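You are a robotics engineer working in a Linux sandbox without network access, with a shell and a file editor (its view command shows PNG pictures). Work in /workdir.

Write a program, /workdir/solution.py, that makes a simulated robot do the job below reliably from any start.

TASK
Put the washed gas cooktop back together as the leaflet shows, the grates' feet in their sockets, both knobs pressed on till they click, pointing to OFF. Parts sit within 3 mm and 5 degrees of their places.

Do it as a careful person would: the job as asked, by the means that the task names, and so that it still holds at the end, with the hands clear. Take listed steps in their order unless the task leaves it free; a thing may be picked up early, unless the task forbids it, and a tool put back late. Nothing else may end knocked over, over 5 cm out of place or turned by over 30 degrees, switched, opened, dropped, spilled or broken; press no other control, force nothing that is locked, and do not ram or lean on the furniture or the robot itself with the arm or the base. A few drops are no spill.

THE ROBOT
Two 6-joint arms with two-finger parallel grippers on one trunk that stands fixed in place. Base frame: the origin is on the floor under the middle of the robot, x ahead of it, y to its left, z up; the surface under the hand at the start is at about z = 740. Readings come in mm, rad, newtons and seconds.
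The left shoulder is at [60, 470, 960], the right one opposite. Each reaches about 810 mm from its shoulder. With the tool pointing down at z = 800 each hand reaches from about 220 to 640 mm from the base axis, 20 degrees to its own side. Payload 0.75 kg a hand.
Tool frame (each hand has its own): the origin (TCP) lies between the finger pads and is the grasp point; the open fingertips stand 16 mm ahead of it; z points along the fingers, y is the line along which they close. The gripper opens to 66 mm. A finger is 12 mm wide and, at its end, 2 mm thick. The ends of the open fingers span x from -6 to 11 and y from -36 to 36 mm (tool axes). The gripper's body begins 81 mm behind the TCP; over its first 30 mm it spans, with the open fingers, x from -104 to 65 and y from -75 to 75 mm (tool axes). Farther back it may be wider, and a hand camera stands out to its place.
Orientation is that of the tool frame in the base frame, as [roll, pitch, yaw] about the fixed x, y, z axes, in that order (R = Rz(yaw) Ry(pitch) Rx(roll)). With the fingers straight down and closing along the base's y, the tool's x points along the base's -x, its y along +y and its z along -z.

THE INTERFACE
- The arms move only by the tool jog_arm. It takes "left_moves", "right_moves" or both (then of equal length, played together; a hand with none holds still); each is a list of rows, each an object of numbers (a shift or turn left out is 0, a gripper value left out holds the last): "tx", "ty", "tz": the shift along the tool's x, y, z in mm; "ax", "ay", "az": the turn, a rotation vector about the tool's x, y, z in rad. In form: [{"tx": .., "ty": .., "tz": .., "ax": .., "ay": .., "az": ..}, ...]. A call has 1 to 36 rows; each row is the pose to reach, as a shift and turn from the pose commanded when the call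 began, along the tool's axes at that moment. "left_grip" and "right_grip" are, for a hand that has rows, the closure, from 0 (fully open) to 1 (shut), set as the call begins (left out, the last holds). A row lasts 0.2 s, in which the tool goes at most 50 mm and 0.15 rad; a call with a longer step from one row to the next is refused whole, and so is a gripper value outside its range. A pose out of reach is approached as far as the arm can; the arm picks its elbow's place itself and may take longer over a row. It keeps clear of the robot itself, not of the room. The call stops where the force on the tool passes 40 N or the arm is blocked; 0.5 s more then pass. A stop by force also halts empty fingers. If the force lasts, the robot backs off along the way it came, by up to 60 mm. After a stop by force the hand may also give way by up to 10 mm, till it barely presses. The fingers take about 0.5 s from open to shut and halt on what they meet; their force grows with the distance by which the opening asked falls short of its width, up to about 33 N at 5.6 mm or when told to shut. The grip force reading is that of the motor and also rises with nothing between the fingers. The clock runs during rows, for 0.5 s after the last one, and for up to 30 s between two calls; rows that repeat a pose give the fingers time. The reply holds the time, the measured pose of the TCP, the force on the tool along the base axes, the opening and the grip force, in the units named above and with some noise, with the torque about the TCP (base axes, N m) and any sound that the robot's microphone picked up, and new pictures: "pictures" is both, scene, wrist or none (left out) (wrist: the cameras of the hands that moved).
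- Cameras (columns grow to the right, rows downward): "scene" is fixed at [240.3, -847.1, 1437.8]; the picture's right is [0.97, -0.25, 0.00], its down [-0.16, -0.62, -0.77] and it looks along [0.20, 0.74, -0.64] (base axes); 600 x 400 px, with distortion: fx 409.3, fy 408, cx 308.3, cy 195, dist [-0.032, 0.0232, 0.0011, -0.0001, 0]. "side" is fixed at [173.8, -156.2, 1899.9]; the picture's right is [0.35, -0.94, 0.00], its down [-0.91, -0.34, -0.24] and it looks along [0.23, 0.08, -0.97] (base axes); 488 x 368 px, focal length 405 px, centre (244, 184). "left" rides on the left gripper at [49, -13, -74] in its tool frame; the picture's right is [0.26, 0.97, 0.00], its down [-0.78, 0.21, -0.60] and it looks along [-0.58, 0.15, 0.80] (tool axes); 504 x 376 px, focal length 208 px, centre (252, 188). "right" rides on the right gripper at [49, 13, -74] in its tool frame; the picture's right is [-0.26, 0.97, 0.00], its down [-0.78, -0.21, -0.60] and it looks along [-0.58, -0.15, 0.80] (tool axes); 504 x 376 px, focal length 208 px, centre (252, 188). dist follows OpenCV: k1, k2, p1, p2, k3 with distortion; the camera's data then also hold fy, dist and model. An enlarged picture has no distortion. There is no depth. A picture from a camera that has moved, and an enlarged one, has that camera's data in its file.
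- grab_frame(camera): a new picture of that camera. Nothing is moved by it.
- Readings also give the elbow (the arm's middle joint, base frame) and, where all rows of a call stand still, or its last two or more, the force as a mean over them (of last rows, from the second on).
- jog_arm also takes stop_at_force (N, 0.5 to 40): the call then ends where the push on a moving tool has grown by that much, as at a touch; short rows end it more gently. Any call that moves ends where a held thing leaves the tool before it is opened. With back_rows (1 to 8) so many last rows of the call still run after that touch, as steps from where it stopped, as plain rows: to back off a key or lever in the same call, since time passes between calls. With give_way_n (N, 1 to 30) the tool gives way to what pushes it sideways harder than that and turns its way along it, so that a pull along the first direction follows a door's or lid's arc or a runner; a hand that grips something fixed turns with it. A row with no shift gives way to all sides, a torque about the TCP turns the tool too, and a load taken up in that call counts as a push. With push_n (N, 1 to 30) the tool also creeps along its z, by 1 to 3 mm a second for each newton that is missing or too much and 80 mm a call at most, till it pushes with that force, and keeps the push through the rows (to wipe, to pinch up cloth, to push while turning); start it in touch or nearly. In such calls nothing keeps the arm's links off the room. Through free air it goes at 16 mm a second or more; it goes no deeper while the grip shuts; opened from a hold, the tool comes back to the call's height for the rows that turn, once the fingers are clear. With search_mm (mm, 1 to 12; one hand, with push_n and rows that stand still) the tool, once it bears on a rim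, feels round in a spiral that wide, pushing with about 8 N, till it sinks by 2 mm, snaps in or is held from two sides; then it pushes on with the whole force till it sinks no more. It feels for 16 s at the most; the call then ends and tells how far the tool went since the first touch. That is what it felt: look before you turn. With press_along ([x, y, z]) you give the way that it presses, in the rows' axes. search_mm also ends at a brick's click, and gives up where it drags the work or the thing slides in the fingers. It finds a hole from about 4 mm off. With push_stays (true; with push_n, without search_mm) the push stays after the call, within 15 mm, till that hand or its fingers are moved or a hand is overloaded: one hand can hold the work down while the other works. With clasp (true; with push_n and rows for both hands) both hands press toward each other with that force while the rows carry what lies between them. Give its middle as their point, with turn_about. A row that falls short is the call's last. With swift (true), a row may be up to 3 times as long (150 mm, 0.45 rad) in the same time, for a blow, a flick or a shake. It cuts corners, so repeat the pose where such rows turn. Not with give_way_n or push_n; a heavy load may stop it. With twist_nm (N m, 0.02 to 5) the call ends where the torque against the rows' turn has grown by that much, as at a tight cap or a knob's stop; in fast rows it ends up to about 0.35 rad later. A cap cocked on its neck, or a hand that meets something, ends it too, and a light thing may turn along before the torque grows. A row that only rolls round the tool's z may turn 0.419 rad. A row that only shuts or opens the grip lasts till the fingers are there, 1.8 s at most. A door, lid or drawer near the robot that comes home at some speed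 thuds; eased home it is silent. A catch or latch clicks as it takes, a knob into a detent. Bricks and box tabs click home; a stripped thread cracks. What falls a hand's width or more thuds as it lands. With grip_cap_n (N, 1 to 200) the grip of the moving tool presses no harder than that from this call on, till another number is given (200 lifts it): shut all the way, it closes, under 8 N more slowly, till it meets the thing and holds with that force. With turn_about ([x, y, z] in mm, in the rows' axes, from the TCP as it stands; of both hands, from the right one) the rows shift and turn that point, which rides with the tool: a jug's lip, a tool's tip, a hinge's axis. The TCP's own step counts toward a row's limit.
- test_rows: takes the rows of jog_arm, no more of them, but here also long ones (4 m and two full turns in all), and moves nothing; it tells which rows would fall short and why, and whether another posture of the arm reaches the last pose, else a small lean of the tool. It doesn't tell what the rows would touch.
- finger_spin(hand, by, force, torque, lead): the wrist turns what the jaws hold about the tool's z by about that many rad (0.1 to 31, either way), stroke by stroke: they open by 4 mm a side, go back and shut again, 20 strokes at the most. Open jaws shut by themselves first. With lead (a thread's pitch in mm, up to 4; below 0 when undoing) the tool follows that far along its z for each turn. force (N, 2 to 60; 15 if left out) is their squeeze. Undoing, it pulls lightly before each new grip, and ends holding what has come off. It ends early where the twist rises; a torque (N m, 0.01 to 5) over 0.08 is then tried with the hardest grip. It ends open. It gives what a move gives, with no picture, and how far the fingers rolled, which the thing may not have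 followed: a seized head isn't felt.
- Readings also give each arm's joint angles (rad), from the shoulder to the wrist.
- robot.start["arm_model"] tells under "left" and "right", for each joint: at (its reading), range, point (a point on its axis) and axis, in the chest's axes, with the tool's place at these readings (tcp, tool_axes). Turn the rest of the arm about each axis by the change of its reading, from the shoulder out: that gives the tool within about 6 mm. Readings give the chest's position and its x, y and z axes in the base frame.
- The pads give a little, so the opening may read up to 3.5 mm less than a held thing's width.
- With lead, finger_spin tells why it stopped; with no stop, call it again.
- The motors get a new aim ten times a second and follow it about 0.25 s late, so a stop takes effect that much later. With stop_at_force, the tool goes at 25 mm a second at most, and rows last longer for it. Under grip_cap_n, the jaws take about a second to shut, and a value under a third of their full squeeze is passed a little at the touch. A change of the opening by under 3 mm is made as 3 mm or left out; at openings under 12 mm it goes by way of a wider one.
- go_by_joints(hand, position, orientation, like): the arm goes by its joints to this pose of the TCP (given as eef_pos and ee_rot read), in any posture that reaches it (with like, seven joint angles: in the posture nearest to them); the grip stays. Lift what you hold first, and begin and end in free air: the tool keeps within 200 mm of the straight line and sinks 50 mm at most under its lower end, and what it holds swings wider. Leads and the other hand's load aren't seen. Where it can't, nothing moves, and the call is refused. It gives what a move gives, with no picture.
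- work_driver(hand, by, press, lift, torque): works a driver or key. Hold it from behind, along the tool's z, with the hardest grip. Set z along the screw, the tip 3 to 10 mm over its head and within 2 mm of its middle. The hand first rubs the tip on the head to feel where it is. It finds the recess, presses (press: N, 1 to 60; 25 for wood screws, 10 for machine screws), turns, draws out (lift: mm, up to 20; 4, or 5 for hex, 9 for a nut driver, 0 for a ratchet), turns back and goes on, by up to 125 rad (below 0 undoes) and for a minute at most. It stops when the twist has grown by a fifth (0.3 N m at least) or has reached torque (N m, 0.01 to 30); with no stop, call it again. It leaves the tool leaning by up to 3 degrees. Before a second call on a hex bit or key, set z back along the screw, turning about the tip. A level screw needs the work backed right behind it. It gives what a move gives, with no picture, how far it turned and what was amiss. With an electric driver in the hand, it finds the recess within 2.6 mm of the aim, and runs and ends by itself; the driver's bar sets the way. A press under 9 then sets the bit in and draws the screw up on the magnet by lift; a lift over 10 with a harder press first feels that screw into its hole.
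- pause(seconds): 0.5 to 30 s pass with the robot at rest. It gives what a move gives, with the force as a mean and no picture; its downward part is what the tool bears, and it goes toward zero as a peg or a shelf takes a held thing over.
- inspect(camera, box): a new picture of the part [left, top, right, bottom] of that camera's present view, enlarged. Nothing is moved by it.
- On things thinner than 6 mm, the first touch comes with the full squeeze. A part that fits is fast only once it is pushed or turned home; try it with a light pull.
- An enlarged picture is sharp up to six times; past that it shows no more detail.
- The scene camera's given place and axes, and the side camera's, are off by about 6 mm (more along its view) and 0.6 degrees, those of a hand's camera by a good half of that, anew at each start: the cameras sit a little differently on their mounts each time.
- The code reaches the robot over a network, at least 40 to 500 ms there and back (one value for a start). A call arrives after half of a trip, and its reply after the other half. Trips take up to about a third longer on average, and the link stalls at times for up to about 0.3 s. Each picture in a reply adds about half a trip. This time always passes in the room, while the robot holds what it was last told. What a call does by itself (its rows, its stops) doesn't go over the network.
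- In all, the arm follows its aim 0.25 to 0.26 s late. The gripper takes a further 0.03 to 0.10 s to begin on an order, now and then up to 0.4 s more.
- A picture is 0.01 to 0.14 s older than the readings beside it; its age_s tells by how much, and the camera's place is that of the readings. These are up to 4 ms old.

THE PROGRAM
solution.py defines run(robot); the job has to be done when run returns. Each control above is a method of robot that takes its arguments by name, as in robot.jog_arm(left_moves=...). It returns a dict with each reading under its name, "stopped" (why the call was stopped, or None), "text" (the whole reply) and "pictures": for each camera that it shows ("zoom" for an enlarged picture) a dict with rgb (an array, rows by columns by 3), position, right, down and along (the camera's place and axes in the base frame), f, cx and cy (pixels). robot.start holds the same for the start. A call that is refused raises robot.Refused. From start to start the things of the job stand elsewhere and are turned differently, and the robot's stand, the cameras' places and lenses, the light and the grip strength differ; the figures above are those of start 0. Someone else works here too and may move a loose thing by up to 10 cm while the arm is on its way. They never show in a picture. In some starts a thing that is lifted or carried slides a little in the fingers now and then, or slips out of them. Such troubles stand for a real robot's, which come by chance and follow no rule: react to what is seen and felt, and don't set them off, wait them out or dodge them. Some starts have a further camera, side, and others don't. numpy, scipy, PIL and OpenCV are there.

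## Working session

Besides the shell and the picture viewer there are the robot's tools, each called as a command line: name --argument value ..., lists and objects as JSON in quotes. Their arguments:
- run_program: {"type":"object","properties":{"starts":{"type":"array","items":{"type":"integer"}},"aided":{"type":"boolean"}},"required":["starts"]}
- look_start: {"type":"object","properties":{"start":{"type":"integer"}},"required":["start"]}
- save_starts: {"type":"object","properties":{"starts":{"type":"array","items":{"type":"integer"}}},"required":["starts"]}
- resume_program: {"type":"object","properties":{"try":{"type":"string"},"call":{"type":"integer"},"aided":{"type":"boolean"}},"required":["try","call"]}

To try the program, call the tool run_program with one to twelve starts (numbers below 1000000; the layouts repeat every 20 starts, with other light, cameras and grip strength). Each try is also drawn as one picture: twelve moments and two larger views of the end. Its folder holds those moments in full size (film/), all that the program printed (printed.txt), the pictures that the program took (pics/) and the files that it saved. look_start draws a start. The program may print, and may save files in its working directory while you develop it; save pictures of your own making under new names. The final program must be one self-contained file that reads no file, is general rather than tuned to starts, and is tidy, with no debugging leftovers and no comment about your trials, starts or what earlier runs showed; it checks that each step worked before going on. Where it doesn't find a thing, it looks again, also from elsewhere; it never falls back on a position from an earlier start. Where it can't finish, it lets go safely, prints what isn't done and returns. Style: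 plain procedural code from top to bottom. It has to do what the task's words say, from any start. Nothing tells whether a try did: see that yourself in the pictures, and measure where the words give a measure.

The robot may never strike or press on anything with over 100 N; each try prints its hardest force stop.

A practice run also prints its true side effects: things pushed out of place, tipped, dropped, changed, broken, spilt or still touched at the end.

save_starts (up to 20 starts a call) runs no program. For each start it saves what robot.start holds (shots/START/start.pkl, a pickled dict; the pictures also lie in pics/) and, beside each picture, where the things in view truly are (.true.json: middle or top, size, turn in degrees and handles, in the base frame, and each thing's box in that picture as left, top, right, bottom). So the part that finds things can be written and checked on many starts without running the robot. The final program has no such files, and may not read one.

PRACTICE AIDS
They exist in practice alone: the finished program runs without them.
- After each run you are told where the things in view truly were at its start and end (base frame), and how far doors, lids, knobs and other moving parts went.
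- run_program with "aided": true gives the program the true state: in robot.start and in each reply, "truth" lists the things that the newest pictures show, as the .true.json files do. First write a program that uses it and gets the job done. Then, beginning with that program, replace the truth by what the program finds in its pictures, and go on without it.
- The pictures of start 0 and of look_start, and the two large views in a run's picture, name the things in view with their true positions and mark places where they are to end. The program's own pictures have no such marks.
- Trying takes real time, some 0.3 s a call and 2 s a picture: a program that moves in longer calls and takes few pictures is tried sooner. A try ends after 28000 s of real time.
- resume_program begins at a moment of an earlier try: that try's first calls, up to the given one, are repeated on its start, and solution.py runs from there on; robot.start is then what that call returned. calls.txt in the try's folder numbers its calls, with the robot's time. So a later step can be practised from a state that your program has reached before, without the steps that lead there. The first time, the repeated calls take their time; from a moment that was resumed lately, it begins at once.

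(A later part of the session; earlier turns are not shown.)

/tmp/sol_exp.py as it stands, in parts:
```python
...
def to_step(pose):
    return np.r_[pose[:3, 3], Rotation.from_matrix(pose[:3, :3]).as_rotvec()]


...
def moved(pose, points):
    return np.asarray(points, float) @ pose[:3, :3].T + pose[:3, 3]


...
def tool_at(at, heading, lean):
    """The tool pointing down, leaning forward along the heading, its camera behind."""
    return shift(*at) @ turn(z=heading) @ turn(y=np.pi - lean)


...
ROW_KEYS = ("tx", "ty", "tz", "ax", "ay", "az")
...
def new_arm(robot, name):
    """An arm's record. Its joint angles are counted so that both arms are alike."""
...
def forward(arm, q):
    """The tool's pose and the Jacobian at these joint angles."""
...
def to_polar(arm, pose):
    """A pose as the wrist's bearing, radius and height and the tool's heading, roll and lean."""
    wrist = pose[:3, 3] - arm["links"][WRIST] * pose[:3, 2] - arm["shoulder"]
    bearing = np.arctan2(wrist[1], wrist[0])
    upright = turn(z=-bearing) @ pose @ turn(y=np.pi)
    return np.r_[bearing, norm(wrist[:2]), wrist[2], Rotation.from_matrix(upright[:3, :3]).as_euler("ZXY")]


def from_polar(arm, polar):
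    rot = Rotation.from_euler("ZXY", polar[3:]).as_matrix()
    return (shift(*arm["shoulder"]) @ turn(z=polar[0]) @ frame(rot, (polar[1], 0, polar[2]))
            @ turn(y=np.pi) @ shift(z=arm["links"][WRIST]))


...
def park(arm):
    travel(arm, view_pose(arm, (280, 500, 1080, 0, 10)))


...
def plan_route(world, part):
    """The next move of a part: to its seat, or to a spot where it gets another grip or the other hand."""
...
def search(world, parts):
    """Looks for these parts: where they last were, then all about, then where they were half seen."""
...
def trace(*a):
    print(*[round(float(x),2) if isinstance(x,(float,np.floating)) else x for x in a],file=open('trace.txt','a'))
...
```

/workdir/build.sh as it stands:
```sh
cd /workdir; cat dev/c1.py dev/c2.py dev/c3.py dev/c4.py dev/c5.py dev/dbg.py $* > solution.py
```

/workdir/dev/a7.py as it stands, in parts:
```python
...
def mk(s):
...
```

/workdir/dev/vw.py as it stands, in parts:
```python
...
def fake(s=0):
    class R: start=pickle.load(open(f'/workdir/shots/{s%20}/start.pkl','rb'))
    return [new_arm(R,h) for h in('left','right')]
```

```bash
cd /workdir && cat dev/c5.py; cat dev/dbg.py
```

```text
# ---------------------------------------------------------------- finding

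FIXED = (0.001,) * 6
STANDING = (25, 25, 3, 0.01, 0.01, 0.3)
LYING = (25, 25, 25, 0.3, 0.3, 0.3)


def colour_of(picture, kind, pose):
    colours = colours_of(picture, moved(pose, lathe([kind["patch"]], count=8)))
    if not len(colours):
        return None
    red, green, blue = np.median(colours, axis=0)
    if red > 1.9 * blue + 12 and green < 0.56 * red:
        return "red"
    return "brass" if red > 2.6 * blue + 5 else "black" if red < 62 else "steel" if red < 1.3 * blue + 5 else "wood"


def at_height(picture, point, height):
    """The point at this height that the picture shows in the same spot as the given one."""
    eye = picture["pose"][:3, 3]
    return eye + (point - eye) * (height - eye[2]) / (point[2] - eye[2])


def sightings(world, picture, part):
    """Where the picture may show parts of this kind, standing on the table or on the deck: poses and scores."""
    kind, found = KINDS[part["name"]], []
    shape, grate, knob = kind["shape"], part["name"] == "pan grate", part["name"] == "burner knob"
    whole = dict(picture, hidden=np.zeros((2000, 2000), np.uint8), centre=np.array([1000, 1000]))
    for base in (TABLE, DECK):
        for rough in candidates(picture, shape[:1] if knob else shape, base, kind["level"],
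                                np.radians(np.arange(0, 90, 4)) if grate else [0], 3):
            if (abs(moved(inv(world["cooktop"]), rough[:3, 3])[:2]) < (200, 125)).all() != (base == DECK):
                continue
            starts = [rough @ turn(z=angle) for angle in np.radians(np.arange(0, 360, 20))] if knob else [rough]
            starts = sorted((slid(picture, shape, start, 6) for start in starts),
                            key=lambda start: -fit([picture], shape, start, STANDING, (4,))[1])
            pose, score = best_of(fit([picture], shape, start, STANDING) for start in starts[:4])
            if score > 0.45:
                pose, score = best_of([(pose, score), refit(picture, shape, pose, STANDING, 6)])
            shown = len(outline(picture, shape, pose)[0]) / max(1, len(outline(whole, shape, pose)[0]))
            if score > 0.6: trace("    seen", part["name"], base, score, shown, pose[:3, 3], np.degrees(heading_of(pose)), colour_of(picture, kind, pose))  #D
            if shown < (0.4 if kind["radius"] > 50 else 0.7) or abs(pose[2, 3] - base) > 16:
                score /= 2
            if colour_of(picture, kind, pose) in kind["colours"]:
                found.append((frame(pose[:3, :3], at_height(picture, pose[:3, 3], base)), score))
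    return found


def is_free(point, parts, distance):
    return all(norm(part["pose"][:2, 3] - point[:2]) > distance for part in parts if part["pose"] is not None)


def look_from(world, arm, view):
    """Takes a picture from a pose. Notes where it shows missing parts, and where it merely may."""
    work_with(world, arm)
    travel(arm, view)
    picture = photo(arm)
    keep("survey", picture, hand=arm["name"], cooktop=world["cooktop"], parts=[dict(p) for p in world["parts"]])  #D
    rest = hiding(picture, [(KINDS[part["name"]]["shape"], part["pose"]) for part in world["parts"] if part["done"]], 2)
    for name in KINDS:
        twins = [part for part in world["parts"] if part["name"] == name]
        for pose, score in sightings(world, rest, twins[0]) if missing(twins) else []:
            if missing(twins) and is_free(pose[:3, 3], twins, 35):
                side = "left" if moved(inv(world["cooktop"]), pose[:3, 3])[0] < 0 else "right"
                part = min(missing(twins), key=lambda twin: twin["side"] != side)
                if score > 0.8:
                    part["pose"] = pose
                else:
                    world["hints"].append((score, name, pose[:3, 3]))
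    return picture


def missing(parts):
    return [part for part in parts if part["pose"] is None]


def lying_pose(world, part, pictures, point):
    """The pose of a part that these pictures show near a point, also tipped or askew, or None."""
    kind, fits = KINDS[part["name"]], []
    shape, half = kind["shape"], kind["height"] / 2
    twins = [twin for twin in world["parts"] if twin["name"] == part["name"] and twin["pose"] is not None]
    pictures = [hiding(picture, [(shape, twin["pose"]) for twin in twins]) for picture in pictures]
    tilts = [turn(*lean * np.array([np.cos(bearing), np.sin(bearing)]))
             for lean, count in ((0, 1), (0.35, 6), (0.7, 12)) for bearing in np.arange(count) * 2 * np.pi / count]
    for base, tilt in product((TABLE, DECK, DECK + 30), tilts):
        for angle in np.arange(0, kind["period"] - 0.01, np.pi / 6) if kind["period"] else [0]:
            middle = at_height(pictures[0], np.r_[point[:2], min(point[2], DECK) + half], base + half)
            start = slid(pictures[0], shape, shift(*middle) @ tilt @ turn(z=angle) @ shift(z=-half))
            fits.append(fit(pictures, shape, start, LYING, (12, 8, 5, 3)))
    pose = best_of(fit(pictures, shape, pose, LYING, (5, 4, 3, 3)) for pose, _ in sorted(fits, key=lambda f: -f[1])[:6])[0]
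    scores = sorted(fit([picture], shape, pose, (2, 2, 2, 0.03, 0.03, 0.03), (4, 3))[1] for picture in pictures)
    trace("    lying", part["name"], np.round(scores, 2) * 100, pose[:3, 3], np.degrees(lean_of(pose)), [colour_of(p, kind, pose) for p in pictures])  #D
    keep("lying", pictures[0], name=part["name"], found=pose, point=point)  #D
    return pose if scores[1] > 0.7 and any(colour_of(picture, kind, pose) in kind["colours"] for picture in pictures) else None


def view_of(arm, point, swing):
    """A pose from which the camera sees the surroundings of a point well."""
    way = point[:2] - arm["shoulder"][:2]
    heading, lean = np.arctan2(way[1], way[0]) + swing, np.clip((norm(way) - 560) / 500, 0.05, 0.4)
    at = point[:2] - (60 + 250 * lean) * np.array([np.cos(heading), np.sin(heading)])
    return raised(arm, tool_at((*at, TABLE), heading, lean), 230, 520)


def look_closely(world, part, point):
    """Looks for a missing part round a point, from up to three sides."""
    arm = nearest_arm(world, point)
    pictures = [look_from(world, arm, view_of(arm, point, swing)) for swing in (0, 0.9, -0.9) if missing([part])]
    if missing([part]):
        part["pose"] = lying_pose(world, part, pictures, point)
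    world["hints"] = [hint for hint in world["hints"] if hint[1] != part["name"] or norm(hint[2][:2] - point[:2]) > 20]


def search(world, parts):
    """Looks for these parts: where they last were, then all about, then where they were half seen."""
    world["hints"] = []
    for part in missing(parts):
        if "last" in part:
            look_closely(world, part, part["last"])
    for views, arm in product((SURVEY_VIEWS, OTHER_VIEWS), world["arms"]):
        for view in views:
            if missing(parts):
                look_from(world, arm, view_pose(arm, view))
    for part in missing(parts) * 4:
        others = [other for other in world["parts"] if not other["done"]]
        hints = [hint for hint in world["hints"] if hint[1] == part["name"] and is_free(hint[2], others, 25)]
        if hints and missing([part]):
            look_closely(world, part, max(hints, key=lambda hint: hint[0])[2])


def work_with(world, arm):
    """Gets the other arm out of the way."""
    if world["busy"] is not arm and world["busy"]:
        park(world["busy"])
    world["busy"] = arm


def survey(world):
    """Finds the parts, and the stretch of the table that they stand on."""
    search(world, world["parts"])
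    corners = [moved(world["cooktop"], block((-200, -125, 0), (200, 125, 0)))]
    corners += [moved(part["pose"], lathe([(KINDS[part["name"]]["radius"], 0)]))
                for part in world["parts"] if part["pose"] is not None]
    world["table"] = cv2.convexHull(np.float32(np.vstack(corners)[:, :2]))


# ---------------------------------------------------------------- handling


def same_turn(kind, pose, like):
    """The pose turned, within the part's symmetry, to be as like the other as it can."""
    off = heading_of(inv(pose) @ like)
    return pose @ turn(z=off - wrap(off, kind["period"]) if kind["period"] else off)


def look_for(world, picture, part, expected, slack, reach):
    """Fits a part that stands near its expected pose. Returns its pose and the score."""
    kind = KINDS[part["name"]]
    if part["name"] == "drip bowl":
        posts = [piece(lathe([(20, 0), (20, 22)], spot)) for spot in BURNERS.values()]
        picture = hiding(picture, [(posts, world["cooktop"])])
    seen, score = refit(picture, kind["shape"], expected, slack, reach)
    keep("look", picture, name=part["name"], found=seen)  #D
    return same_turn(kind, seen, expected), score


def fit_held(arm, pictures, margin):
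    """How the part lies in the hand by these pictures: as before, unless another pose is better by the margin."""
    kind, old = KINDS[arm["held"]["name"]], arm["in_hand"]
    shape, pictures = kind["shape"], [dict(picture, pose=arm["mount"]) for picture in pictures]
    slack = (3, 1, 3, 0.04, 0.15, 0.04)
    before = max(fit(pictures, form, old, FIXED, (3,))[1]
                 for form in (shape, [dict(part, tone=part["tone"] and "any") for part in shape]))
    pose, score = best_of(fit(pictures, shape, old, slack, reaches) for reaches in ((8, 5, 3, 3), (4, 3, 3)))
    if max(before, score) < 0.65:
        starts = [slid(pictures[-1], shape, shift(4, 0, 8) @ turn(y=angle) @ shift(-4, 0, -8) @ old)
                  for angle in (0, -0.2, 0.2, -0.45, 0.45)]
        pose, score = best_of([(pose, score + 0.15), *(fit(pictures, shape, start, slack) for start in starts)])
        score = fit(pictures, shape, pose, FIXED, (3,))[1]
    new = same_turn(kind, pose, old) if score > max(0.5, before + margin) else old
    g = gap(new, old)  #D
    trace("    held", before, score, *((g[:3], np.degrees(g[3:])) if abs(g).max() > 1e-6 else ()), arm["opening"])  #D
    keep("held", dict(pictures[-1], pose=tool_pose(arm) @ arm["mount"]), name=arm["held"]["name"], found=tool_pose(arm) @ new, tool=tool_pose(arm), old=tool_pose(arm) @ old)  #D
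    return new


def measure_held(arm):
    """Finds whether the part has slid in the fingers; a long slide has to show against two backgrounds."""
    pictures = [photo(arm)]
    pose = fit_held(arm, pictures, 0.2)
    if norm(gap(pose, arm["in_hand"]) / [3, 3, 3, 0.1, 0.1, 0.1]) > 1:
        rise(arm, 22)
        pictures.append(photo(arm))
        pose = fit_held(arm, pictures, 0.2)
    arm["in_hand"] = pose
    return pictures[-1]


def take(world, part, plan):
    """Grips the part, looking at it again and again on the way down."""
    arm, kind, pose, tool = plan["arm"], KINDS[part["name"]], plan["start"], plan["tool"]
    work_with(world, arm)
    set_grip(arm, plan["opening"])
    travel(arm, raised(arm, pose @ tool, 80))
    for stage, least, farthest in (("far", 0.45, 20), ("near", 0.55, 12), ("level", 0.4, 7)):
        seen, score = look_for(world, photo(arm), part, pose, STANDING, 25)
        trace("    look", score, gap(seen, pose)[:3], np.degrees(gap(seen, pose)[3:]))  #D
        if score < least or norm(gap(seen, pose)[:2]) > farthest:
            part["last"], part["pose"] = pose[:3, 3], None
            raise Trouble("the %s is not where it was" % part["name"])
        pose = part["pose"] = seen if score > 0.55 else pose
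        if stage == "far":
            glide(arm, shift(z=kind["height"] - kind["tip"] + 18) @ pose @ tool)
        elif stage == "near":
            settle(arm, shift(z=kind["height"] - kind["tip"] + 6) @ pose @ tool, within=1.5, height=5)
            descend(arm, shift(z=2) @ pose @ tool)
    error = settle(arm, pose @ tool, within=1, height=1.2, tries=5)
    if norm(error[:3]) > 5:
        raise Trouble("the fingers do not get round the %s" % part["name"])
    set_grip(arm, 0, 6)
    trace("  grip", error[:3], arm["opening"])  #D
    width = plan["grip"][2]
    if not max(0.8, width - 4) < arm["opening"] < width + 4:
        raise Trouble("the fingers have not got the %s properly" % part["name"])
    in_hand = inv(tool_pose(arm)) @ pose
    arm.update(held=part, in_hand=shift(y=-(in_hand @ tool)[1, 3]) @ in_hand, empty=max(0.6, 0.6 * width - 1))
    arm["in_hand"] = fit_held(arm, [photo(arm)], 0.03)


def pull(arm, way):
    """Pulls the held part over the table by this shift."""
    part = arm["held"]
    goal = way @ tool_pose(arm)
    glide(arm, goal, pace=8)
    descend(arm, goal)
    trace("  pull", way[:2, 3], gap(tool_pose(arm), goal)[:3])  #D
    part["pose"] = shift(*gap(tool_pose(arm) @ arm["in_hand"], part["pose"])[:2]) @ part["pose"]
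    let_go(arm)


def lift(arm):
    part, low = arm["held"], tool_pose(arm)
    arm["sag"] = LADEN_SAG if part["name"] == "pan grate" else SAG
    if part["name"] == "pan grate" and part["pose"][2, 3] > TABLE + 20:
        rise(arm, 35)
    else:
        glide(arm, shift(z=25) @ low, raised(arm, low, 60), pace=8)
    trace("  lift", tool_pose(arm)[2, 3] - low[2, 3], 1000 * (arm["q"] - arm["aim"]))  #D
    if tool_pose(arm)[2, 3] < low[2, 3] + 20:
        part["reach"] -= 35
        descend(arm, low)
        let_go(arm)
        raise Trouble("the %s arm does not lift the %s" % (arm["name"], part["name"]))
    arm["in_hand"] = fit_held(arm, [photo(arm)], 0.03)


def rise(arm, height):
    """Lifts the held part a little; a grate by the elbow alone, as the shoulder may not manage it."""
    goal = shift(z=height) @ tool_pose(arm)
    if arm["held"]["name"] == "pan grate":
        settle(arm, goal, within=6, height=4, tries=5)
    else:
        glide(arm, shift(z=8) @ goal, pace=10)


def measure_cooktop(world, arm, picture):
    """Refines where the cooktop is for this arm, from its pictures since it came here and most from the last."""
    things = [(KINDS[part["name"]]["shape"], arm["cooktop"] @ inv(world["cooktop"]) @ part["pose"])
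              for part in world["parts"] if part["pose"] is not None and part is not arm["held"]]
    if arm["held"]:
        things.append((KINDS[arm["held"]["name"]]["shape"], tool_pose(arm) @ arm["in_hand"]))
    picture = hiding(picture, things, 5)
    arm["views"] = arm["views"][-3:] + [picture]
    pose, score = fit(arm["views"], COOKTOP, world["cooktop"], (2.5, 2.5, 2.5, 0.008, 0.008, 0.008), (12, 8, 5, 3, 3))
    near, close_score = fit([picture], COOKTOP, pose, (0.6, 0.6, 0.6, 0.002, 0.002, 0.002), (4, 3))
    at = inv(pose) @ tool_pose(arm)  #D
    trace("    top", score, close_score, len(outline(picture, COOKTOP, pose)[0]), gap(near @ at, arm["cooktop"] @ at)[:3], gap(near @ at, pose @ at)[:3])  #D
    keep("top", picture, found=near)  #D
    if score > 0.45:
        arm["cooktop"] = near if close_score > 0.5 else pose
    return score


def goal_for(arm, place, height):
    """The tool's pose that holds the part this high over a place in the cooktop's frame."""
    return shift(z=height) @ arm["cooktop"] @ place @ inv(arm["in_hand"])


def look_at_work(world, arm, place):
    """Measures the held part and the cooktop. Returns how the part stands to its place."""
    measure_cooktop(world, arm, measure_held(arm))
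    if strain(arm, goal_for(arm, place, 0), 0.1) == np.inf:
        raise Trouble("the %s has turned too far in the fingers" % arm["held"]["name"])
    off = to_step(inv(arm["cooktop"] @ place) @ tool_pose(arm) @ arm["in_hand"])
    trace("  at", off[:3], np.degrees(off[3:]), arm["force"])  #D
    return off


def lower(world, arm, place, entry):
    """Lowers the held part onto a place; the last entry mm of the way go into a seat. Returns what is left."""
    hover = entry + 1.7 + 0.035 * KINDS[arm["held"]["name"]]["radius"]
    look_at_work(world, arm, place)
    descend(arm, goal_for(arm, place, hover + 3.5), arm["in_hand"][:3, 3])
    look_at_work(world, arm, place)
    settle(arm, goal_for(arm, place, hover), arm["in_hand"][:3, 3], height=2)
    if descend(arm, goal_for(arm, place, max(0, entry - 6)), arm["in_hand"][:3, 3], 4):
        descend(arm, goal_for(arm, place, -0.5), arm["in_hand"][:3, 3], 5)
    return look_at_work(world, arm, place)


def press_on(arm):
    """Presses the held knob straight down, ever harder, until it clicks."""
    tool, jac = forward(arm, arm["q"] + arm["offset"])
    jac = jac[:3] + np.cross(jac[3:].T, tool[:3, :3] @ arm["in_hand"][:3, 3]).T
    for force in (*range(9, 40, 3), 39, 39, 44):
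        aim = arm["aim"] - 0.7 * ([0, 0, force] - arm["force"]) @ jac / STIFFNESS
        reply = send(arm, steps_between(arm, arm["aim"], aim, 4) + [aim] * 3)
        trace("  press", force, arm["force"], gap(tool_pose(arm), tool)[:3], np.degrees(gap(tool_pose(arm), tool)[3:]))  #D
        clicked = "snap" in reply["text"] or "click" in reply["text"]
        if clicked or reply["stopped"]:
            break
    return clicked


def let_go(arm):
    """Opens the fingers a little and lifts them clear."""
    arm.update(held=None, sag=SAG)
    relax(arm)
    set_grip(arm, min(OPEN, arm["opening"] + 17))
    if tool_pose(arm)[2, 3] < DECK + 110:
        glide(arm, shift(z=30) @ tool_pose(arm), raised(arm, tool_pose(arm), 75), pace=10)


def put(world, part, plan):
    """Carries the held part to the plan's end and sets it down there, trying a little aside if it does not go in."""
    arm, kind, seat = plan["arm"], KINDS[part["name"]], plan["how"] == "seat"
    place, entry = inv(world["cooktop"]) @ plan["end"], kind["entry"] if seat else 0
    arm["cooktop"], arm["views"] = world["cooktop"], []
    if norm(gap(goal_for(arm, place, 0), tool_pose(arm))[[0, 1, 3, 4, 5]] / [20, 20, 0.2, 0.2, 0.2]) > 1:
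        travel(arm, raised(arm, goal_for(arm, place, 0), 90), DECK + 112 + kind["touch"])
        look_at_work(world, arm, place)
        glide(arm, raised(arm, goal_for(arm, place, 0), entry + 30))
    for index, aside in enumerate(((0, 0), (-1, 0), (-2.5, 0), (1.5, 0), (0, 1.5), (0, -1.5))):
        off = lower(world, arm, place @ shift(*aside), entry)
        if not seat or off[2] < max(4, entry / 3) + 0.45 * index and norm(off[:2]) < 6 and norm(off[3:5]) < 0.15:
            break
        if part["name"] == "pan grate" and index == 3:
            break  # It stands safely on the sockets' rims, to be looked at and gripped anew.
        relax(arm)
        rise(arm, entry + 14)
    else:
        raise Trouble("the %s does not go into its seat" % part["name"])
    part["fast"] = seat and (part["name"] != "burner knob" or press_on(arm))
    part["pose"] = plan["end"]
    let_go(arm)


def is_seated(world, arm, part):
    """Looks whether the part sits in its place, from more sides if there is doubt."""
    for swing in (None, 0, 0.7):
        if swing is not None:
            arm = nearest_arm(world, part["pose"][:3, 3])
            work_with(world, arm)
            travel(arm, view_of(arm, part["pose"][:3, 3], swing))
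            arm["cooktop"], arm["views"] = world["cooktop"], []
        picture = photo(arm)
        measure_cooktop(world, arm, picture)
        place = arm["cooktop"] @ inv(world["cooktop"]) @ part["pose"]
        seen, score = look_for(world, picture, part, place, (3, 3, 2, 0.02, 0.02, 0.05), 6)
        off = to_step(inv(place) @ seen)
        trace("  placed", score, off[:3], np.degrees(off[3:]))  #D
        if score > 0.55 and norm(off[:2]) < 3 and -6 < off[2] < 3 and norm(off[3:]) < 0.07:
            return True
    part["last"], part["pose"] = place[:3, 3], seen if score > 0.7 else None
    return False


def is_holding(arm):
    return arm["held"] and arm["opening"] >= arm["empty"]


def recover(world, plan):
    """After a mishap: sets down what is held, a grate over its seat right there, and frees the hand."""
    arm = world["busy"]
    part = arm["held"]
    with suppress(Trouble, world["robot"].Refused):
        if is_holding(arm) and (part["name"] != "pan grate"
                                or norm(gap(tool_pose(arm) @ arm["in_hand"], plan["end"])[:2]) > 40):
            ends = [best_turn(world, arm, part, spot, inv(arm["in_hand"]), plan["opening"], shift(z=25))
                    for spot in free_spots(world, part, [arm], 10)]
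            return put(world, part, dict(plan, end=cheapest(ends + [(200, plan["start"])])[1], how="set down"))
    with suppress(Trouble, world["robot"].Refused):
        if is_holding(arm):
            descend(arm, shift(z=-250) @ tool_pose(arm))
    if part:
        part["last"], part["pose"] = (tool_pose(arm) @ arm["in_hand"])[:3, 3], None
    let_go(arm)


def install(world, part):
    """Gets one part into its place, beginning anew after each mishap."""
    plan, searches = None, 0
    for _ in range(14):
        try:
            search(world, [part])
            if missing([part]):
                searches += 1
                if searches > 1:
                    break
                raise Trouble("the %s is not to be seen" % part["name"])
            plan = plan_route(world, part)
            trace(part["name"], part["side"], plan["arm"]["name"], plan["cost"], np.degrees(plan["lean"]), plan["grip"], plan["how"], "t", LOG[-1]["t"])  #D
            take(world, part, plan)
            if plan["how"] == "pull":
                pull(plan["arm"], plan["end"] @ inv(plan["start"]))
                continue
            lift(plan["arm"])
            put(world, part, plan)
            if plan["how"] == "seat" and is_seated(world, plan["arm"], part) and part["fast"]:
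                part["done"] = True
                return
        except (Trouble, world["robot"].Refused) as trouble:
            print("Trying again: %s." % trouble)
            trace("TROUBLE", trouble, LOG[-1]["t"])  #D
            recover(world, plan)
    raise Trouble("the %s could not be put in its place" % part["name"])


def new_part(name, side):
    spots = VALVES if name == "burner knob" else BURNERS
    return dict(name=name, side=side, pose=None, done=False, reach=GRATE_REACH if name == "pan grate" else 800,
                place=shift(*spots[side], KINDS[name]["seat"]) @ turn(z=np.pi / 2))


def run(robot):
    world = dict(robot=robot, arms=[new_arm(robot, name) for name in ("left", "right")], busy=None)
    world["parts"] = [new_part(name.format(size), side)
                      for name in ("drip bowl", "{} burner head", "{} burner cap", "pan grate", "burner knob")
                      for size, side in (("large", "left"), ("small", "right"))]
    try:
        for arm in world["arms"]:
            park(arm)
        calibrate(world)
        keep("truth", {}, truth=robot.start.get("truth"), cooktop=world["cooktop"])  #D
        survey(world)
        for part in world["parts"]:
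            install(world, part)
    except (Trouble, robot.Refused) as trouble:
        print("Giving up: %s." % trouble)
    with suppress(Trouble, robot.Refused):
        work_with(world, None)
    undone = ["%s (%s)" % (part["name"], part["side"]) for part in world["parts"] if not part["done"]]
    print("Not done: %s." % ", ".join(undone) if undone else "The cooktop is put together.")
    dump(robot)  #D


import pickle
np.set_printoptions(precision=1,suppress=True,linewidth=200)
PICS=[]
def trace(*a):
    print(*[round(float(x),2) if isinstance(x,(float,np.floating)) else x for x in a],file=open('trace.txt','a'))
def truth(src,name):
    return sorted([t for t in src['truth'] if t['name']==name],key=lambda t:-t['centre'][1])
def keep(tag,p,**k):
    PICS.append(dict({x:p[x] for x in('rgb','f','centre','pose','hidden','q','white') if x in p},tag=tag,t=LOG[-1]['t'] if LOG else 0,**k))
LOG=[]
def logged(arm,aim,reply):
    h=[l for l in reply['text'].split('\n') if l.startswith('heard')]
    LOG.append(dict(hand=arm['name'],t=reply['time'],aim=aim,q=arm['q'],force=arm['force'],torque=reply[arm['name']+'_torque'],opening=arm['opening'],stopped=reply['stopped'],heard=h,held=arm['held'] and arm['held']['name']))
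    if h or reply['stopped']: trace('   !',round(reply['time']),h,reply['stopped'])
def dump(robot):
    pickle.dump(LOG,open('log.pkl','wb'))
    pickle.dump(PICS,open('pics.pkl','wb'))
    T=robot.grab_frame(camera='scene').get('truth')
    if T:
        c=[t for t in T if t['name']=='gas cooktop'][0]; top=shift(*c['centre'][:2],DECK)@turn(z=np.radians(c['yaw']))@shift(y=-12); o=[]
        for t in T:
            if t['name'] in KINDS:
                p=moved(inv(top),t['centre']); n=t['name'].split()[-1]
                e=p-[np.sign(p[0])*100,-97 if n=='knob' else 30,dict(bowl=10,head=23,cap=37,grate=28,knob=15)[n]]
                a=np.degrees(wrap(np.radians(t['yaw']-c['yaw']),KINDS[t['name']]['period'] or 1e-9))
                o.append('%s%s(%.1f,%.1f,%.0f,%.0f)'%(n,'LR'[int(p[0]>0)],*e,a))
        trace('END',*o)
def zoom(arm,p,at,k):
    u,v=pixels(p,moved(inv(p['pose']),at));w,h=504/k,376/k
    u=np.clip(u-w/2,0,504-w);v=np.clip(v-h/2,0,376-h)
    z=arm['robot'].inspect(camera=arm['name'],box=[int(u),int(v),int(u+w),int(v+h)])['pictures']['zoom']
    return dict(rgb=z['rgb'],f=z['f'],centre=np.array([z['cx'],z['cy']]),pose=p['pose'],hidden=np.zeros(z['rgb'].shape[:2],np.uint8))
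```

```bash
cd /workdir && ls runs | tail -30 && grep -rh "out of reach" runs/024* runs/025* 2>/dev/null | cut -c1-400 | sort | uniq -c | sort -rn | head -10; ls runs/025*; ls dev
```

```text
018_start2
018_start5
018_start9
019_start10
019_start22
019_start38
020_start23
020_start24
020_start26
020_start27
020_start28
020_start30
020_start31
020_start32
020_start33
020_start34
020_start35
020_start38
021_start21
021_start25
021_start26
021_start41
021_start46
021_start6
023_start25
024_start16
024_start17
024_start25
024_start6
025_start17
      1 right hand out of reach, approached as far as the arm can: row 20 (row 20: the arm would meet the robot's body; short by 5.0 mm and 0.07 rad)
calls.txt
film
film.png
printed.txt
solution.py
F.pkl
T3.pkl
T3b.pkl
a1.py
a10.py
a11.py
a12.py
a13.py
a14.py
a15.py
a16.py
a17.py
a18.py
a19.py
a2.py
a20.py
a21.py
a22.py
a23.py
a24.py
a25.py
a26.py
a27.py
a28.py
a29.py
a3.py
a4.py
a5.py
a6.py
a7.py
a8.py
a9.py
ba.py
bb.py
c1.py
c2.py
c3.py
c4.py
c5.py
cook.py
dbg.py
e1.py
e10.py
e2.py
e3.py
e4.py
e5.py
e6.py
e7.py
e8.py
e9.py
fing.py
mlib.py
old
ov.py
rc.py
rec.pkl
st.py
t1.py
t2.py
t3.py
t4.py
t5.py
t6.py
t7.py
t8.py
t9.py
tile.py
tr.sh
util.py
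vis0.py
vw.py
```

```bash
cd /workdir && cat dev/a7.py && cat dev/vw.py && cat dev/e10.py && cat dev/st.py && cat runs/025_start17/printed.txt | tail -20
```

```text
from vw import *
import json,glob,time
def mk(s):
    T={}
    for f in glob.glob(f'/workdir/shots/{s}/pics/*.true.json'):
        d=json.load(open(f));d=d if isinstance(d,list) else d.get('things',d)
        for t in d: T[(t['name'],tuple(t['centre']))]=t
    T=list(T.values());c=[t for t in T if t['name']=='gas cooktop'][0]
    w=dict(arms=fake(s),cooktop=shift(*c['centre'][:2],DECK)@turn(z=np.radians(c['yaw']))@shift(y=-12))
    w['parts']=[new_part(n%z if '%' in n else n,sd) for n in ("drip bowl","%s burner head","%s burner cap","pan grate","burner knob") for z,sd in(('large','left'),('small','right'))]
    for p in w['parts']:
        c=sorted([t for t in T if t['name']==p['name']],key=lambda t:-t['centre'][1])
        c=[t for t in c if 'burner h' in p['name'] or 'cap' in p['name'] or (t['centre'][1]>w['cooktop'][1,3])==(p['side']=='left')]
        if c: p['pose']=shift(*c[0]['centre'][:2],TABLE)@turn(z=np.radians(c[0]['yaw']+90))
    S.search=lambda *a:0;survey(w)
    return w
if __name__=='__main__':
  for s in range(20):
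    w=mk(s);o=[];t=time.time()
    for p in w['parts']:
        if p['pose'] is None: o.append('    --   ');continue
        q=plan_route(w,p)
        while q['how']=='pull':
            o.append('(pull %.0f/%.0f %s)'%(q['cost'],np.degrees(q['lean']),(q['end']-q['start'])[:2,3].round()));p['pose']=q['end'];q=plan_route(w,p)
        q['seat']=q['how']=='seat'
        o.append('%s%5.0f/%2.0f'%(q['arm']['name'][0] if q['seat'] else q['arm']['name'][0].upper(),q['cost'],np.degrees(q['lean'])) if 'arm' in q else '   inf   ')
        if not q['seat']: o[-1]+=str(q['end'][:3,3].round().astype(int))
        p['pose']=w['cooktop']@p['place']
    print('%2d'%s,w['cooktop'][:2,3].round(),' '.join(o),round(time.time()-t))
import sys;sys.path.insert(0,'/workdir')
import solution as S,pickle,numpy as np,cv2
from solution import *
def draw(p,things,k=1,text=None):
    im=p['rgb'].copy();im[p['hidden']>0]=im[p['hidden']>0]*[1,1,.6]+[0,0,70]
    im=cv2.resize(im,None,fx=k,fy=k,interpolation=cv2.INTER_CUBIC)
    for sh,T in things:
        for x in outline(p,sh,T)[2]: cv2.circle(im,(int((x[0]*k-.5)*16),int((x[1]*k-.5)*16)),12,(0,255,0),-1,cv2.LINE_AA,4)
    if text: cv2.putText(im,text,(4,16),0,.5,(255,0,255),1)
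    return im
def tile(ims,n,name='view/a.png'):
    H=max(i.shape[0] for i in ims); W=max(i.shape[1] for i in ims)
    g=np.zeros(((len(ims)+n-1)//n*H,n*W,3),np.uint8)
    for k,i in enumerate(ims): g[k//n*H:k//n*H+i.shape[0],k%n*W:k%n*W+i.shape[1]]=i
    cv2.imwrite(name,g[:,:,::-1])
def load(run):
    P=pickle.load(open(f'/workdir/runs/{run}/pics.pkl','rb'))
    for p in P:
        if 'rgb' in p: p['smooth']=cv2.GaussianBlur(np.float32(p['rgb']/p.get('white',1)),(0,0),.8)
    return P
def fake(s=0):
    class R: start=pickle.load(open(f'/workdir/shots/{s%20}/start.pkl','rb'))
    return [new_arm(R,h) for h in('left','right')]


_lift,_lower,_install=lift,lower,install
DONE=set();RNG=[]
def drop(arm):
    arm['empty']=0;set_grip(arm,66,6);arm['empty']=99
    raise Trouble('dropped on purpose')
def lift(arm):
    _lift(arm);part=arm['held'];key=(part['name'],part['side'])
    if not RNG: RNG.append(np.random.default_rng(int(abs(arm['offset']).sum()*1e6)))
    r=RNG[0]
    if key not in DONE and (key in(('large burner head','left'),('small burner head','right'),('large burner cap','left'),('burner knob','left'))):
        DONE.add(key);T=tool_pose(arm);lean=np.arccos(-T[2,2])
        R=turn(y=-.65 if lean<.35 else .55) if r.random()<.5 else turn(x=r.choice([-.55,.55]))
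        glide(arm,shift(z=-20)@T@R,pace=10);drop(arm)
def lower(world,arm,place,entry):
    part=arm['held'];key=(part['name'],part['side'],'seat')
    if entry and key not in DONE and key[:2] in(('small burner cap','right'),('drip bowl','right')):
        DONE.add(key);a=RNG[0].random()*6.28
        glide(arm,goal_for(arm,place@shift(11*np.cos(a),11*np.sin(a)),entry+14),pace=10);drop(arm)
    return _lower(world,arm,place,entry)
def install(world,part):
    if part['name']=='pan grate' or (part['name'],part['side'])==('burner knob','right'): return
    try: _install(world,part)
    except Trouble as t: print('FAILED',t);trace('FAILED',t);part['pose']=None
import sys,glob,re,numpy as np
# per move: kind lean how | looks | n lowers | last at | placed
only=sys.argv[2] if len(sys.argv)>2 else None
nums=lambda s:[float(x) for x in re.findall(r'-?\d+\.?\d*(?:e-?\d+)?',s)]
for r in sorted(glob.glob('runs/'+sys.argv[1]+'*')):
    M=[];m=None
    for l in open(r+'/trace.txt'):
        if re.match(r'(drip|large|small|pan|burner) ',l):
            w=l.split(' (')[0].split(); m=dict(name=' '.join(w[:-4]),side=w[-4][0],arm=w[-3][0],cost=float(w[-2]),lean=float(w[-1]),how=l.split(') ')[1].split(' t ')[0],t=nums(l)[-1],look=[],at=[],placed=[],held=[],top=[],press=[],tr=[],grip=None,lift=None);M.append(m)
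        elif m:
            k=l.split()[0]
            if k in('look','at','placed','held','top','press'): m[k].append(nums(l))
            elif k in('grip','lift'): m[k]=nums(l)
            elif k in('TROUBLE','!') and 'snap' not in l: m['tr'].append(l.strip()[:70])
    for m in M:
        n=(len(m['at'])-1)//3; flags=[]
        if n>1: flags.append('tries %d'%n)
        if len(m['placed'])>1: flags.append('placed %s'%[p[0] for p in m['placed']])
        if m['look'] and min(x[0] for x in m['look'])<.7: flags.append('look %s'%[x[0] for x in m['look']])
        if m['held'] and min(max(x[:2]) for x in m['held'])<.55: flags.append('held %.2f'%min(max(x[:2]) for x in m['held']))
        if m['top'] and min(x[0] for x in m['top'])<.7: flags.append('top %.2f'%min(x[0] for x in m['top']))
        if m['grip'] and np.linalg.norm(m['grip'][:3])>2: flags.append('grip %s'%m['grip'])
        if m['lift'] and m['lift'][0]<32: flags.append('lift %s'%m['lift'][0])
        if m['press'] and m['press'][-1][0]>33: flags.append('press %s'%m['press'][-1][0])
        if m['placed'] and (np.linalg.norm(m['placed'][-1][1:3])>2.3 or np.linalg.norm(m['placed'][-1][4:])>2.5): flags.append('off %s'%m['placed'][-1])
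        flags+=m['tr']
        if (only and only in m['name']) or (not only and flags):
            print(r.split('start')[1],m['name'],m['side'],m['arm'],'c%.0f'%m['cost'],'l%.0f'%m['lean'],m['how'],'t%.0f'%m['t'],*([m['at'][-2:]] if only else []),*flags)
left_eef_pos: [268.6, 488.5, 1080.5]
left_ee_rot: [-3.051, 0.152, -3.135]
left_wrist_force: [2.0, 0.7, 0.6]
left_torque: [0.04, 0.01, -0.01]
left_opening: 65.9
left_grasp_force: 0.0
left_joint angles: [-0.201, -0.585, 0.0, 2.042, 0.117, 1.553, -0.195]
left_elbow: [-54.0, 447.0, 1243.1]
right_eef_pos: [295.2, 163.3, 785.6]
right_ee_rot: [-2.686, 0.6, -1.798]
right_wrist_force: [-0.1, -2.2, -0.6]
right_torque: [0.01, 0.05, 0.01]
right_opening: 42.1
right_grasp_force: 33.0
right_joint angles: [1.346, 1.075, 0.0, 0.894, -0.738, 0.717, 0.604]
right_elbow: [125.2, -184.9, 1049.9]
right hand out of reach, approached as far as the arm can: row 20 (row 20: the arm would meet the robot's body; short by 5.0 mm and 0.07 rad)
right joints allow a turn about the tool's z of: [2.443, -0.349]
chest position: [-0.2, -0.1, 960.1]
chest axes: [[1.0, 0.0, 0.0], [0.0, 1.0, 0.0], [0.0, 0.0, 1.0]]
```

```bash
cd /workdir && cat > dev/e11.py <<'EOF'


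def run(robot):
    import re
    arm=new_arm(robot,'right'); other=new_arm(robot,'left')
    park(other); park(arm)
    out=[]
    for z in (-10,100,250):
        for r in (330,430,500,540,580):
            if np.hypot(r,z)>596: continue
            for head,lean in ((0,0.1),(0,0.6),(-1.0,0.3),(1.0,0.3)):
                back=inv(forward(arm,arm['aim'])[0])
                bs=np.arange(30,100,3)
                rows=[dict(zip(ROW_KEYS,to_step(back@from_polar(arm,np.array([np.radians(b),r,z,head,0,-lean]))).tolist())) for b in bs]
                t=robot.test_rows(right_moves=rows)['text']
                if not out: print(t)
                out.append((z,r,head,lean,t))
                trace(z,r,head,lean,t[:330].replace('\n',' | '))
EOF
sh build.sh dev/e11.py; python3 - <<'EOF'
import sys; sys.path.insert(0,'/workdir/dev')
from vw import *
a=fake(0)[1]
T=tool_at((400,0,800),0.5,0.4); print(to_polar(a,T))
EOF
```

```text
[  1.  511.   23.9  -0.5   0.   -0.4]
```

run_program --starts '[17]' --aided true

```text
start 17: the program ran to its end; ended at 17 s after 60 calls; force stops 0; side effects: none; picture: runs/026_start17/film.png
truly, at the start (base frame, mm): gas cooktop middle [519.0, 37.0, 782.0], turned -89.0 degrees; drip bowl middle [350.0, 393.0, 750.0], turned -102.0 degrees; large burner head middle [284.0, -102.0, 753.0], turned -68.0 degrees; large burner cap middle [313.0, 66.0, 747.0], turned -83.0 degrees; pan grate middle [596.0, 472.0, 768.0], turned 141.0 degrees; drip bowl middle [379.0, -267.0, 750.0], turned -90.0 degrees; small burner head middle [291.0, 162.0, 753.0], turned -85.0 degrees; small burner cap middle [279.0, -11.0, 747.0], turned -60.0 degrees; pan grate middle [551.0, -280.0, 768.0], turned 173.0 degrees; burner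 knob middle [403.0, 562.0, 753.0], turned -166.0 degrees; burner knob middle [336.0, -427.0, 753.0], turned -93.0 degrees
truly, at the end (base frame, mm): gas cooktop middle [519.0, 37.0, 782.0], turned -89.0 degrees; drip bowl middle [350.0, 393.0, 750.0], turned -102.0 degrees; large burner head middle [284.0, -102.0, 753.0], turned -68.0 degrees; large burner cap middle [313.0, 66.0, 747.0], turned -83.0 degrees; pan grate middle [596.0, 472.0, 768.0], turned 141.0 degrees; drip bowl middle [379.0, -267.0, 750.0], turned -90.0 degrees; small burner head middle [291.0, 162.0, 753.0], turned -85.0 degrees; small burner cap middle [279.0, -11.0, 747.0], turned -60.0 degrees; pan grate middle [551.0, -280.0, 768.0], turned 173.0 degrees; burner knob middle [403.0, 562.0, 753.0], turned -166.0 degrees; burner knob middle [336.0, -427.0, 753.0], turned -93.0 degrees
right hand would fall short: row 10, 11, 12, 13, 14, 15, 16, 17, 18, 19, 20, 21, 22, 23, 24 (row 10: the arm would meet the robot's body; short by 4.0 mm and 0.017 rad; no clear posture reaches the last pose from here)
```

```bash
cd /workdir && python3 - <<'EOF'
import re
for l in open('runs/026_start17/trace.txt'):
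    w=l.split()
    m=re.search(r'short: row ([\d, ]+) \((.*?);',l)
    if m:
        rows=[int(x) for x in m.group(1).split(',')]
        import numpy as np
        b=30+3*(rows[0]-1); r=float(w[1])
        print(w[:4],'first bearing',b,'n',len(rows),'last',30+3*(rows[-1]-1),'wrist',round(60+r*np.cos(np.radians(b))),round(-470+r*np.sin(np.radians(b))),m.group(2)[:60])
    else: print(l[:100].strip())
EOF
```

```text
['-10', '330', '0', '0.1'] first bearing 57 n 15 last 99 wrist 240 -193 row 10: the arm would meet the robot's body
['-10', '330', '0', '0.6'] first bearing 66 n 12 last 99 wrist 194 -169 row 13: the arm would meet the robot's body
['-10', '330', '-1.0', '0.3'] first bearing 66 n 12 last 99 wrist 194 -169 row 13: the arm would meet the robot's body
['-10', '330', '1.0', '0.3'] first bearing 54 n 16 last 99 wrist 254 -203 row 9: the arm would meet the robot's body
['-10', '430', '0', '0.1'] first bearing 66 n 12 last 99 wrist 235 -77 row 13: the arm would meet the robot's body
['-10', '430', '0', '0.6'] first bearing 72 n 10 last 99 wrist 193 -61 row 15: the arm would meet the robot's body
['-10', '430', '-1.0', '0.3'] first bearing 72 n 10 last 99 wrist 193 -61 row 15: the arm would meet the robot's body
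['-10', '430', '1.0', '0.3'] first bearing 63 n 13 last 99 wrist 255 -87 row 12: the arm would meet the robot's body
['-10', '500', '0', '0.1'] first bearing 69 n 11 last 99 wrist 239 -3 row 14: the arm would meet the robot's body
['-10', '500', '0', '0.6'] first bearing 72 n 10 last 99 wrist 215 6 row 15: the arm would meet the robot's body
['-10', '500', '-1.0', '0.3'] first bearing 75 n 9 last 99 wrist 189 13 row 16: the arm would meet the robot's body
['-10', '500', '1.0', '0.3'] first bearing 66 n 12 last 99 wrist 263 -13 row 13: the arm would meet the robot's body
['-10', '540', '0', '0.1'] first bearing 72 n 10 last 99 wrist 227 44 row 15: the arm would meet the robot's body
['-10', '540', '0', '0.6'] first bearing 75 n 9 last 99 wrist 200 52 row 16: the arm would meet the robot's body
['-10', '540', '-1.0', '0.3'] first bearing 75 n 9 last 99 wrist 200 52 row 16: the arm would meet the robot's body
['-10', '540', '1.0', '0.3'] first bearing 69 n 11 last 99 wrist 254 34 row 14: the arm would meet the robot's body
['-10', '580', '0', '0.1'] first bearing 72 n 10 last 99 wrist 239 82 row 15: the arm would meet the robot's body
['-10', '580', '0', '0.6'] first bearing 75 n 9 last 99 wrist 210 90 row 16: the arm would meet the robot's body
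['-10', '580', '-1.0', '0.3'] first bearing 78 n 8 last 99 wrist 181 97 row 17: the arm would meet the robot's body
['-10', '580', '1.0', '0.3'] first bearing 72 n 10 last 99 wrist 239 82 row 15: the arm would meet the robot's body
100 330 0 0.1 every row is in reach
100 330 0 0.6 every row is in reach
100 330 -1.0 0.3 every row is in reach
100 330 1.0 0.3 every row is in reach
100 430 0 0.1 every row is in reach
100 430 0 0.6 every row is in reach
100 430 -1.0 0.3 every row is in reach
100 430 1.0 0.3 every row is in reach
100 500 0 0.1 every row is in reach
100 500 0 0.6 every row is in reach
100 500 -1.0 0.3 every row is in reach
100 500 1.0 0.3 every row is in reach
100 540 0 0.1 every row is in reach
100 540 0 0.6 every row is in reach
100 540 -1.0 0.3 every row is in reach
100 540 1.0 0.3 every row is in reach
100 580 0 0.1 every row is in reach
100 580 0 0.6 every row is in reach
100 580 -1.0 0.3 every row is in reach
100 580 1.0 0.3 every row is in reach
250 330 0 0.1 every row is in reach
250 330 0 0.6 every row is in reach
250 330 -1.0 0.3 every row is in reach
250 330 1.0 0.3 every row is in reach
250 430 0 0.1 every row is in reach
250 430 0 0.6 every row is in reach
250 430 -1.0 0.3 every row is in reach
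250 430 1.0 0.3 every row is in reach
250 500 0 0.1 every row is in reach
250 500 0 0.6 every row is in reach
250 500 -1.0 0.3 every row is in reach
250 500 1.0 0.3 every row is in reach
250 540 0 0.1 every row is in reach
250 540 0 0.6 every row is in reach
250 540 -1.0 0.3 every row is in reach
250 540 1.0 0.3 every row is in reach
```

```bash
cd /workdir && cat > dev/a30.py <<'EOF'
from vw import *
import re
a=fake(17)[1]
for l in open('runs/026_start17/trace.txt'):
    w=l.split()
    m=re.search(r'short: row ([\d, ]+) \((.*?);.*?by ([\d.]+) mm',l)
    if m:
        b=30+3*(int(m.group(1).split(',')[0])-1); z,r,h,le=map(float,w[:4])
        o=[]
        for bb in (b-3,b):
            T=from_polar(a,np.array([np.radians(bb),r,z,h,0,-le]))
            P=moved(T,[(0,0,-200),(0,0,-100),(-30,0,-100),(-60,0,-100),(0,0,0)])
            C=moved(T,[(x,y,-96) for x in(-104,65) for y in (-75,75)])
            o.append(np.r_[P[:,0],C[:,0].min()].round())
        print(w[:4],*o,m.group(3))
EOF
python3 dev/a30.py
```

```text
['-10', '330', '0', '0.1'] [254. 260. 277. 295. 266. 161.] [240. 245. 261. 278. 251. 147.] 4.0
['-10', '330', '0', '0.6'] [210. 235. 247. 258. 261. 145.] [194. 217. 227. 237. 240. 128.] 22.0
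['-10', '330', '-1.0', '0.3'] [210. 239. 268. 296. 269. 171.] [194. 223. 252. 280. 253. 152.] 15.0
['-10', '330', '1.0', '0.3'] [268. 258. 249. 240. 249. 156.] [254. 243. 233. 222. 233. 137.] 18.0
['-10', '430', '0', '0.1'] [255. 260. 273. 287. 264. 164.] [235. 239. 251. 263. 243. 144.] 13.0
['-10', '430', '0', '0.6'] [214. 234. 243. 252. 255. 146.] [193. 210. 218. 226. 228. 123.] 29.0
['-10', '430', '-1.0', '0.3'] [214. 243. 271. 299. 272. 168.] [193. 221. 249. 277. 250. 143.] 17.0
['-10', '430', '1.0', '0.3'] [275. 261. 248. 235. 248. 149.] [255. 240. 226. 211. 225. 125.] 17.0
['-10', '500', '0', '0.1'] [263. 267. 280. 292. 271. 173.] [239. 243. 253. 264. 246. 150.] 11.0
['-10', '500', '0', '0.6'] [239. 259. 268. 277. 280. 171.] [214. 232. 240. 247. 249. 145.] 4.0
['-10', '500', '-1.0', '0.3'] [214. 243. 271. 298. 272. 165.] [189. 218. 245. 272. 246. 137.] 21.0
['-10', '500', '1.0', '0.3'] [287. 272. 258. 243. 257. 157.] [263. 247. 231. 216. 231. 129.] 9.0
['-10', '540', '0', '0.1'] [254. 257. 268. 278. 261. 164.] [227. 230. 239. 248. 233. 139.] 24.0
['-10', '540', '0', '0.6'] [227. 244. 252. 260. 262. 157.] [200. 214. 221. 227. 229. 129.] 25.0
['-10', '540', '-1.0', '0.3'] [227. 255. 283. 311. 284. 177.] [200. 228. 255. 282. 256. 147.] 9.0
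['-10', '540', '1.0', '0.3'] [280. 263. 248. 232. 247. 146.] [254. 236. 219. 202. 219. 116.] 20.0
['-10', '580', '0', '0.1'] [268. 271. 282. 293. 275. 178.] [239. 242. 252. 261. 245. 151.] 12.0
['-10', '580', '0', '0.6'] [239. 257. 264. 272. 274. 169.] [210. 225. 231. 238. 239. 139.] 13.0
['-10', '580', '-1.0', '0.3'] [210. 238. 266. 293. 266. 157.] [181. 208. 235. 262. 236. 125.] 30.0
['-10', '580', '1.0', '0.3'] [268. 250. 233. 216. 233. 130.] [239. 221. 202. 184. 202.  99.] 33.0
```

```bash
cd /workdir && sh build.sh && cat > dev/a31.py <<'EOF'
from a7 import *
for s in range(20):
    w=mk(s);o=[]
    for p in w['parts']:
        if p['pose'] is None: continue
        if p['pose'][0,3]<340 and abs(p['pose'][1,3])<330:
            q=plan_route(w,p); T=q['start']@q['tool']; b=moved(T,(0,0,-100))
            o.append('%s%s c%.0f l%.0f x%.0f'%(p['name'].split()[-1],p['pose'][:2,3].round().astype(int),q['cost'],np.degrees(q['lean']),b[0]))
        p['pose']=w['cooktop']@p['place']
    print(s,*o,sep=' | ')
EOF
python3 dev/a31.py
```

```text
0 | head[ 318 -143] c2 l30 x291 | head[328 161] c8 l6 x321 | cap[293  59] c0 l14 x294 | cap[249 -58] c1 l14 x255
1 | cap[339  95] c4 l26 x294 | knob[ 325 -327] c10 l2 x325
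2 | head[ 327 -175] c9 l46 x300 | head[317 136] c2 l26 x305 | cap[293  33] c3 l26 x303 | cap[333 -94] c0 l10 x319
3 | cap[339 -48] c2 l26 x294
4 | bowl[ 324 -283] c3 l18 x379 | head[ 318 -101] c1 l22 x303 | cap[280 146] c1 l10 x282 | cap[310 -17] c3 l26 x267
5 | head[321  38] c0 l18 x304 | cap[334 -43] c8 l42 x264 | cap[ 339 -181] c1 l14 x340
6 | cap[338  58] c3 l26 x294
7 | head[ 313 -186] c11 l2 x313 | cap[339 -59] c2 l22 x343
8 | bowl[319 316] c0 l2 x375 | head[ 294 -122] c1 l22 x279 | cap[290  42] c0 l10 x288 | cap[ 303 -239] c2 l14 x280
9
10 | head[305  99] c0 l18 x292 | cap[334 -56] c1 l14 x314
11 | bowl[323 292] c2 l14 x317 | head[ 317 -180] c9 l2 x317 | head[299 179] c6 l42 x266 | cap[313  80] c2 l22 x322 | cap[292   9] c0 l14 x279
12 | head[ 297 -171] c4 l38 x294 | cap[298  88] c1 l14 x275 | cap[295   8] c0 l18 x271
13 | bowl[320 243] c2 l14 x382 | head[ 293 -241] c10 l2 x293 | cap[319  76] c2 l22 x282 | cap[ 319 -138] c1 l14 x296
14 | cap[326  60] c2 l22 x331 | cap[332 -59] c4 l30 x281
15 | head[ 299 -158] c2 l30 x280 | head[303 170] c4 l38 x267 | cap[311  46] c1 l14 x290 | cap[317 -31] c1 l18 x288
16 | head[ 302 -150] c2 l30 x280 | head[285 154] c2 l30 x271 | cap[318  38] c1 l18 x292 | cap[290 -66] c1 l14 x292
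17 | head[ 284 -102] c0 l18 x273 | head[291 162] c3 l34 x281 | cap[313  66] c0 l10 x301 | cap[279 -11] c1 l22 x246
18 | head[308 225] c10 l2 x308
19
```

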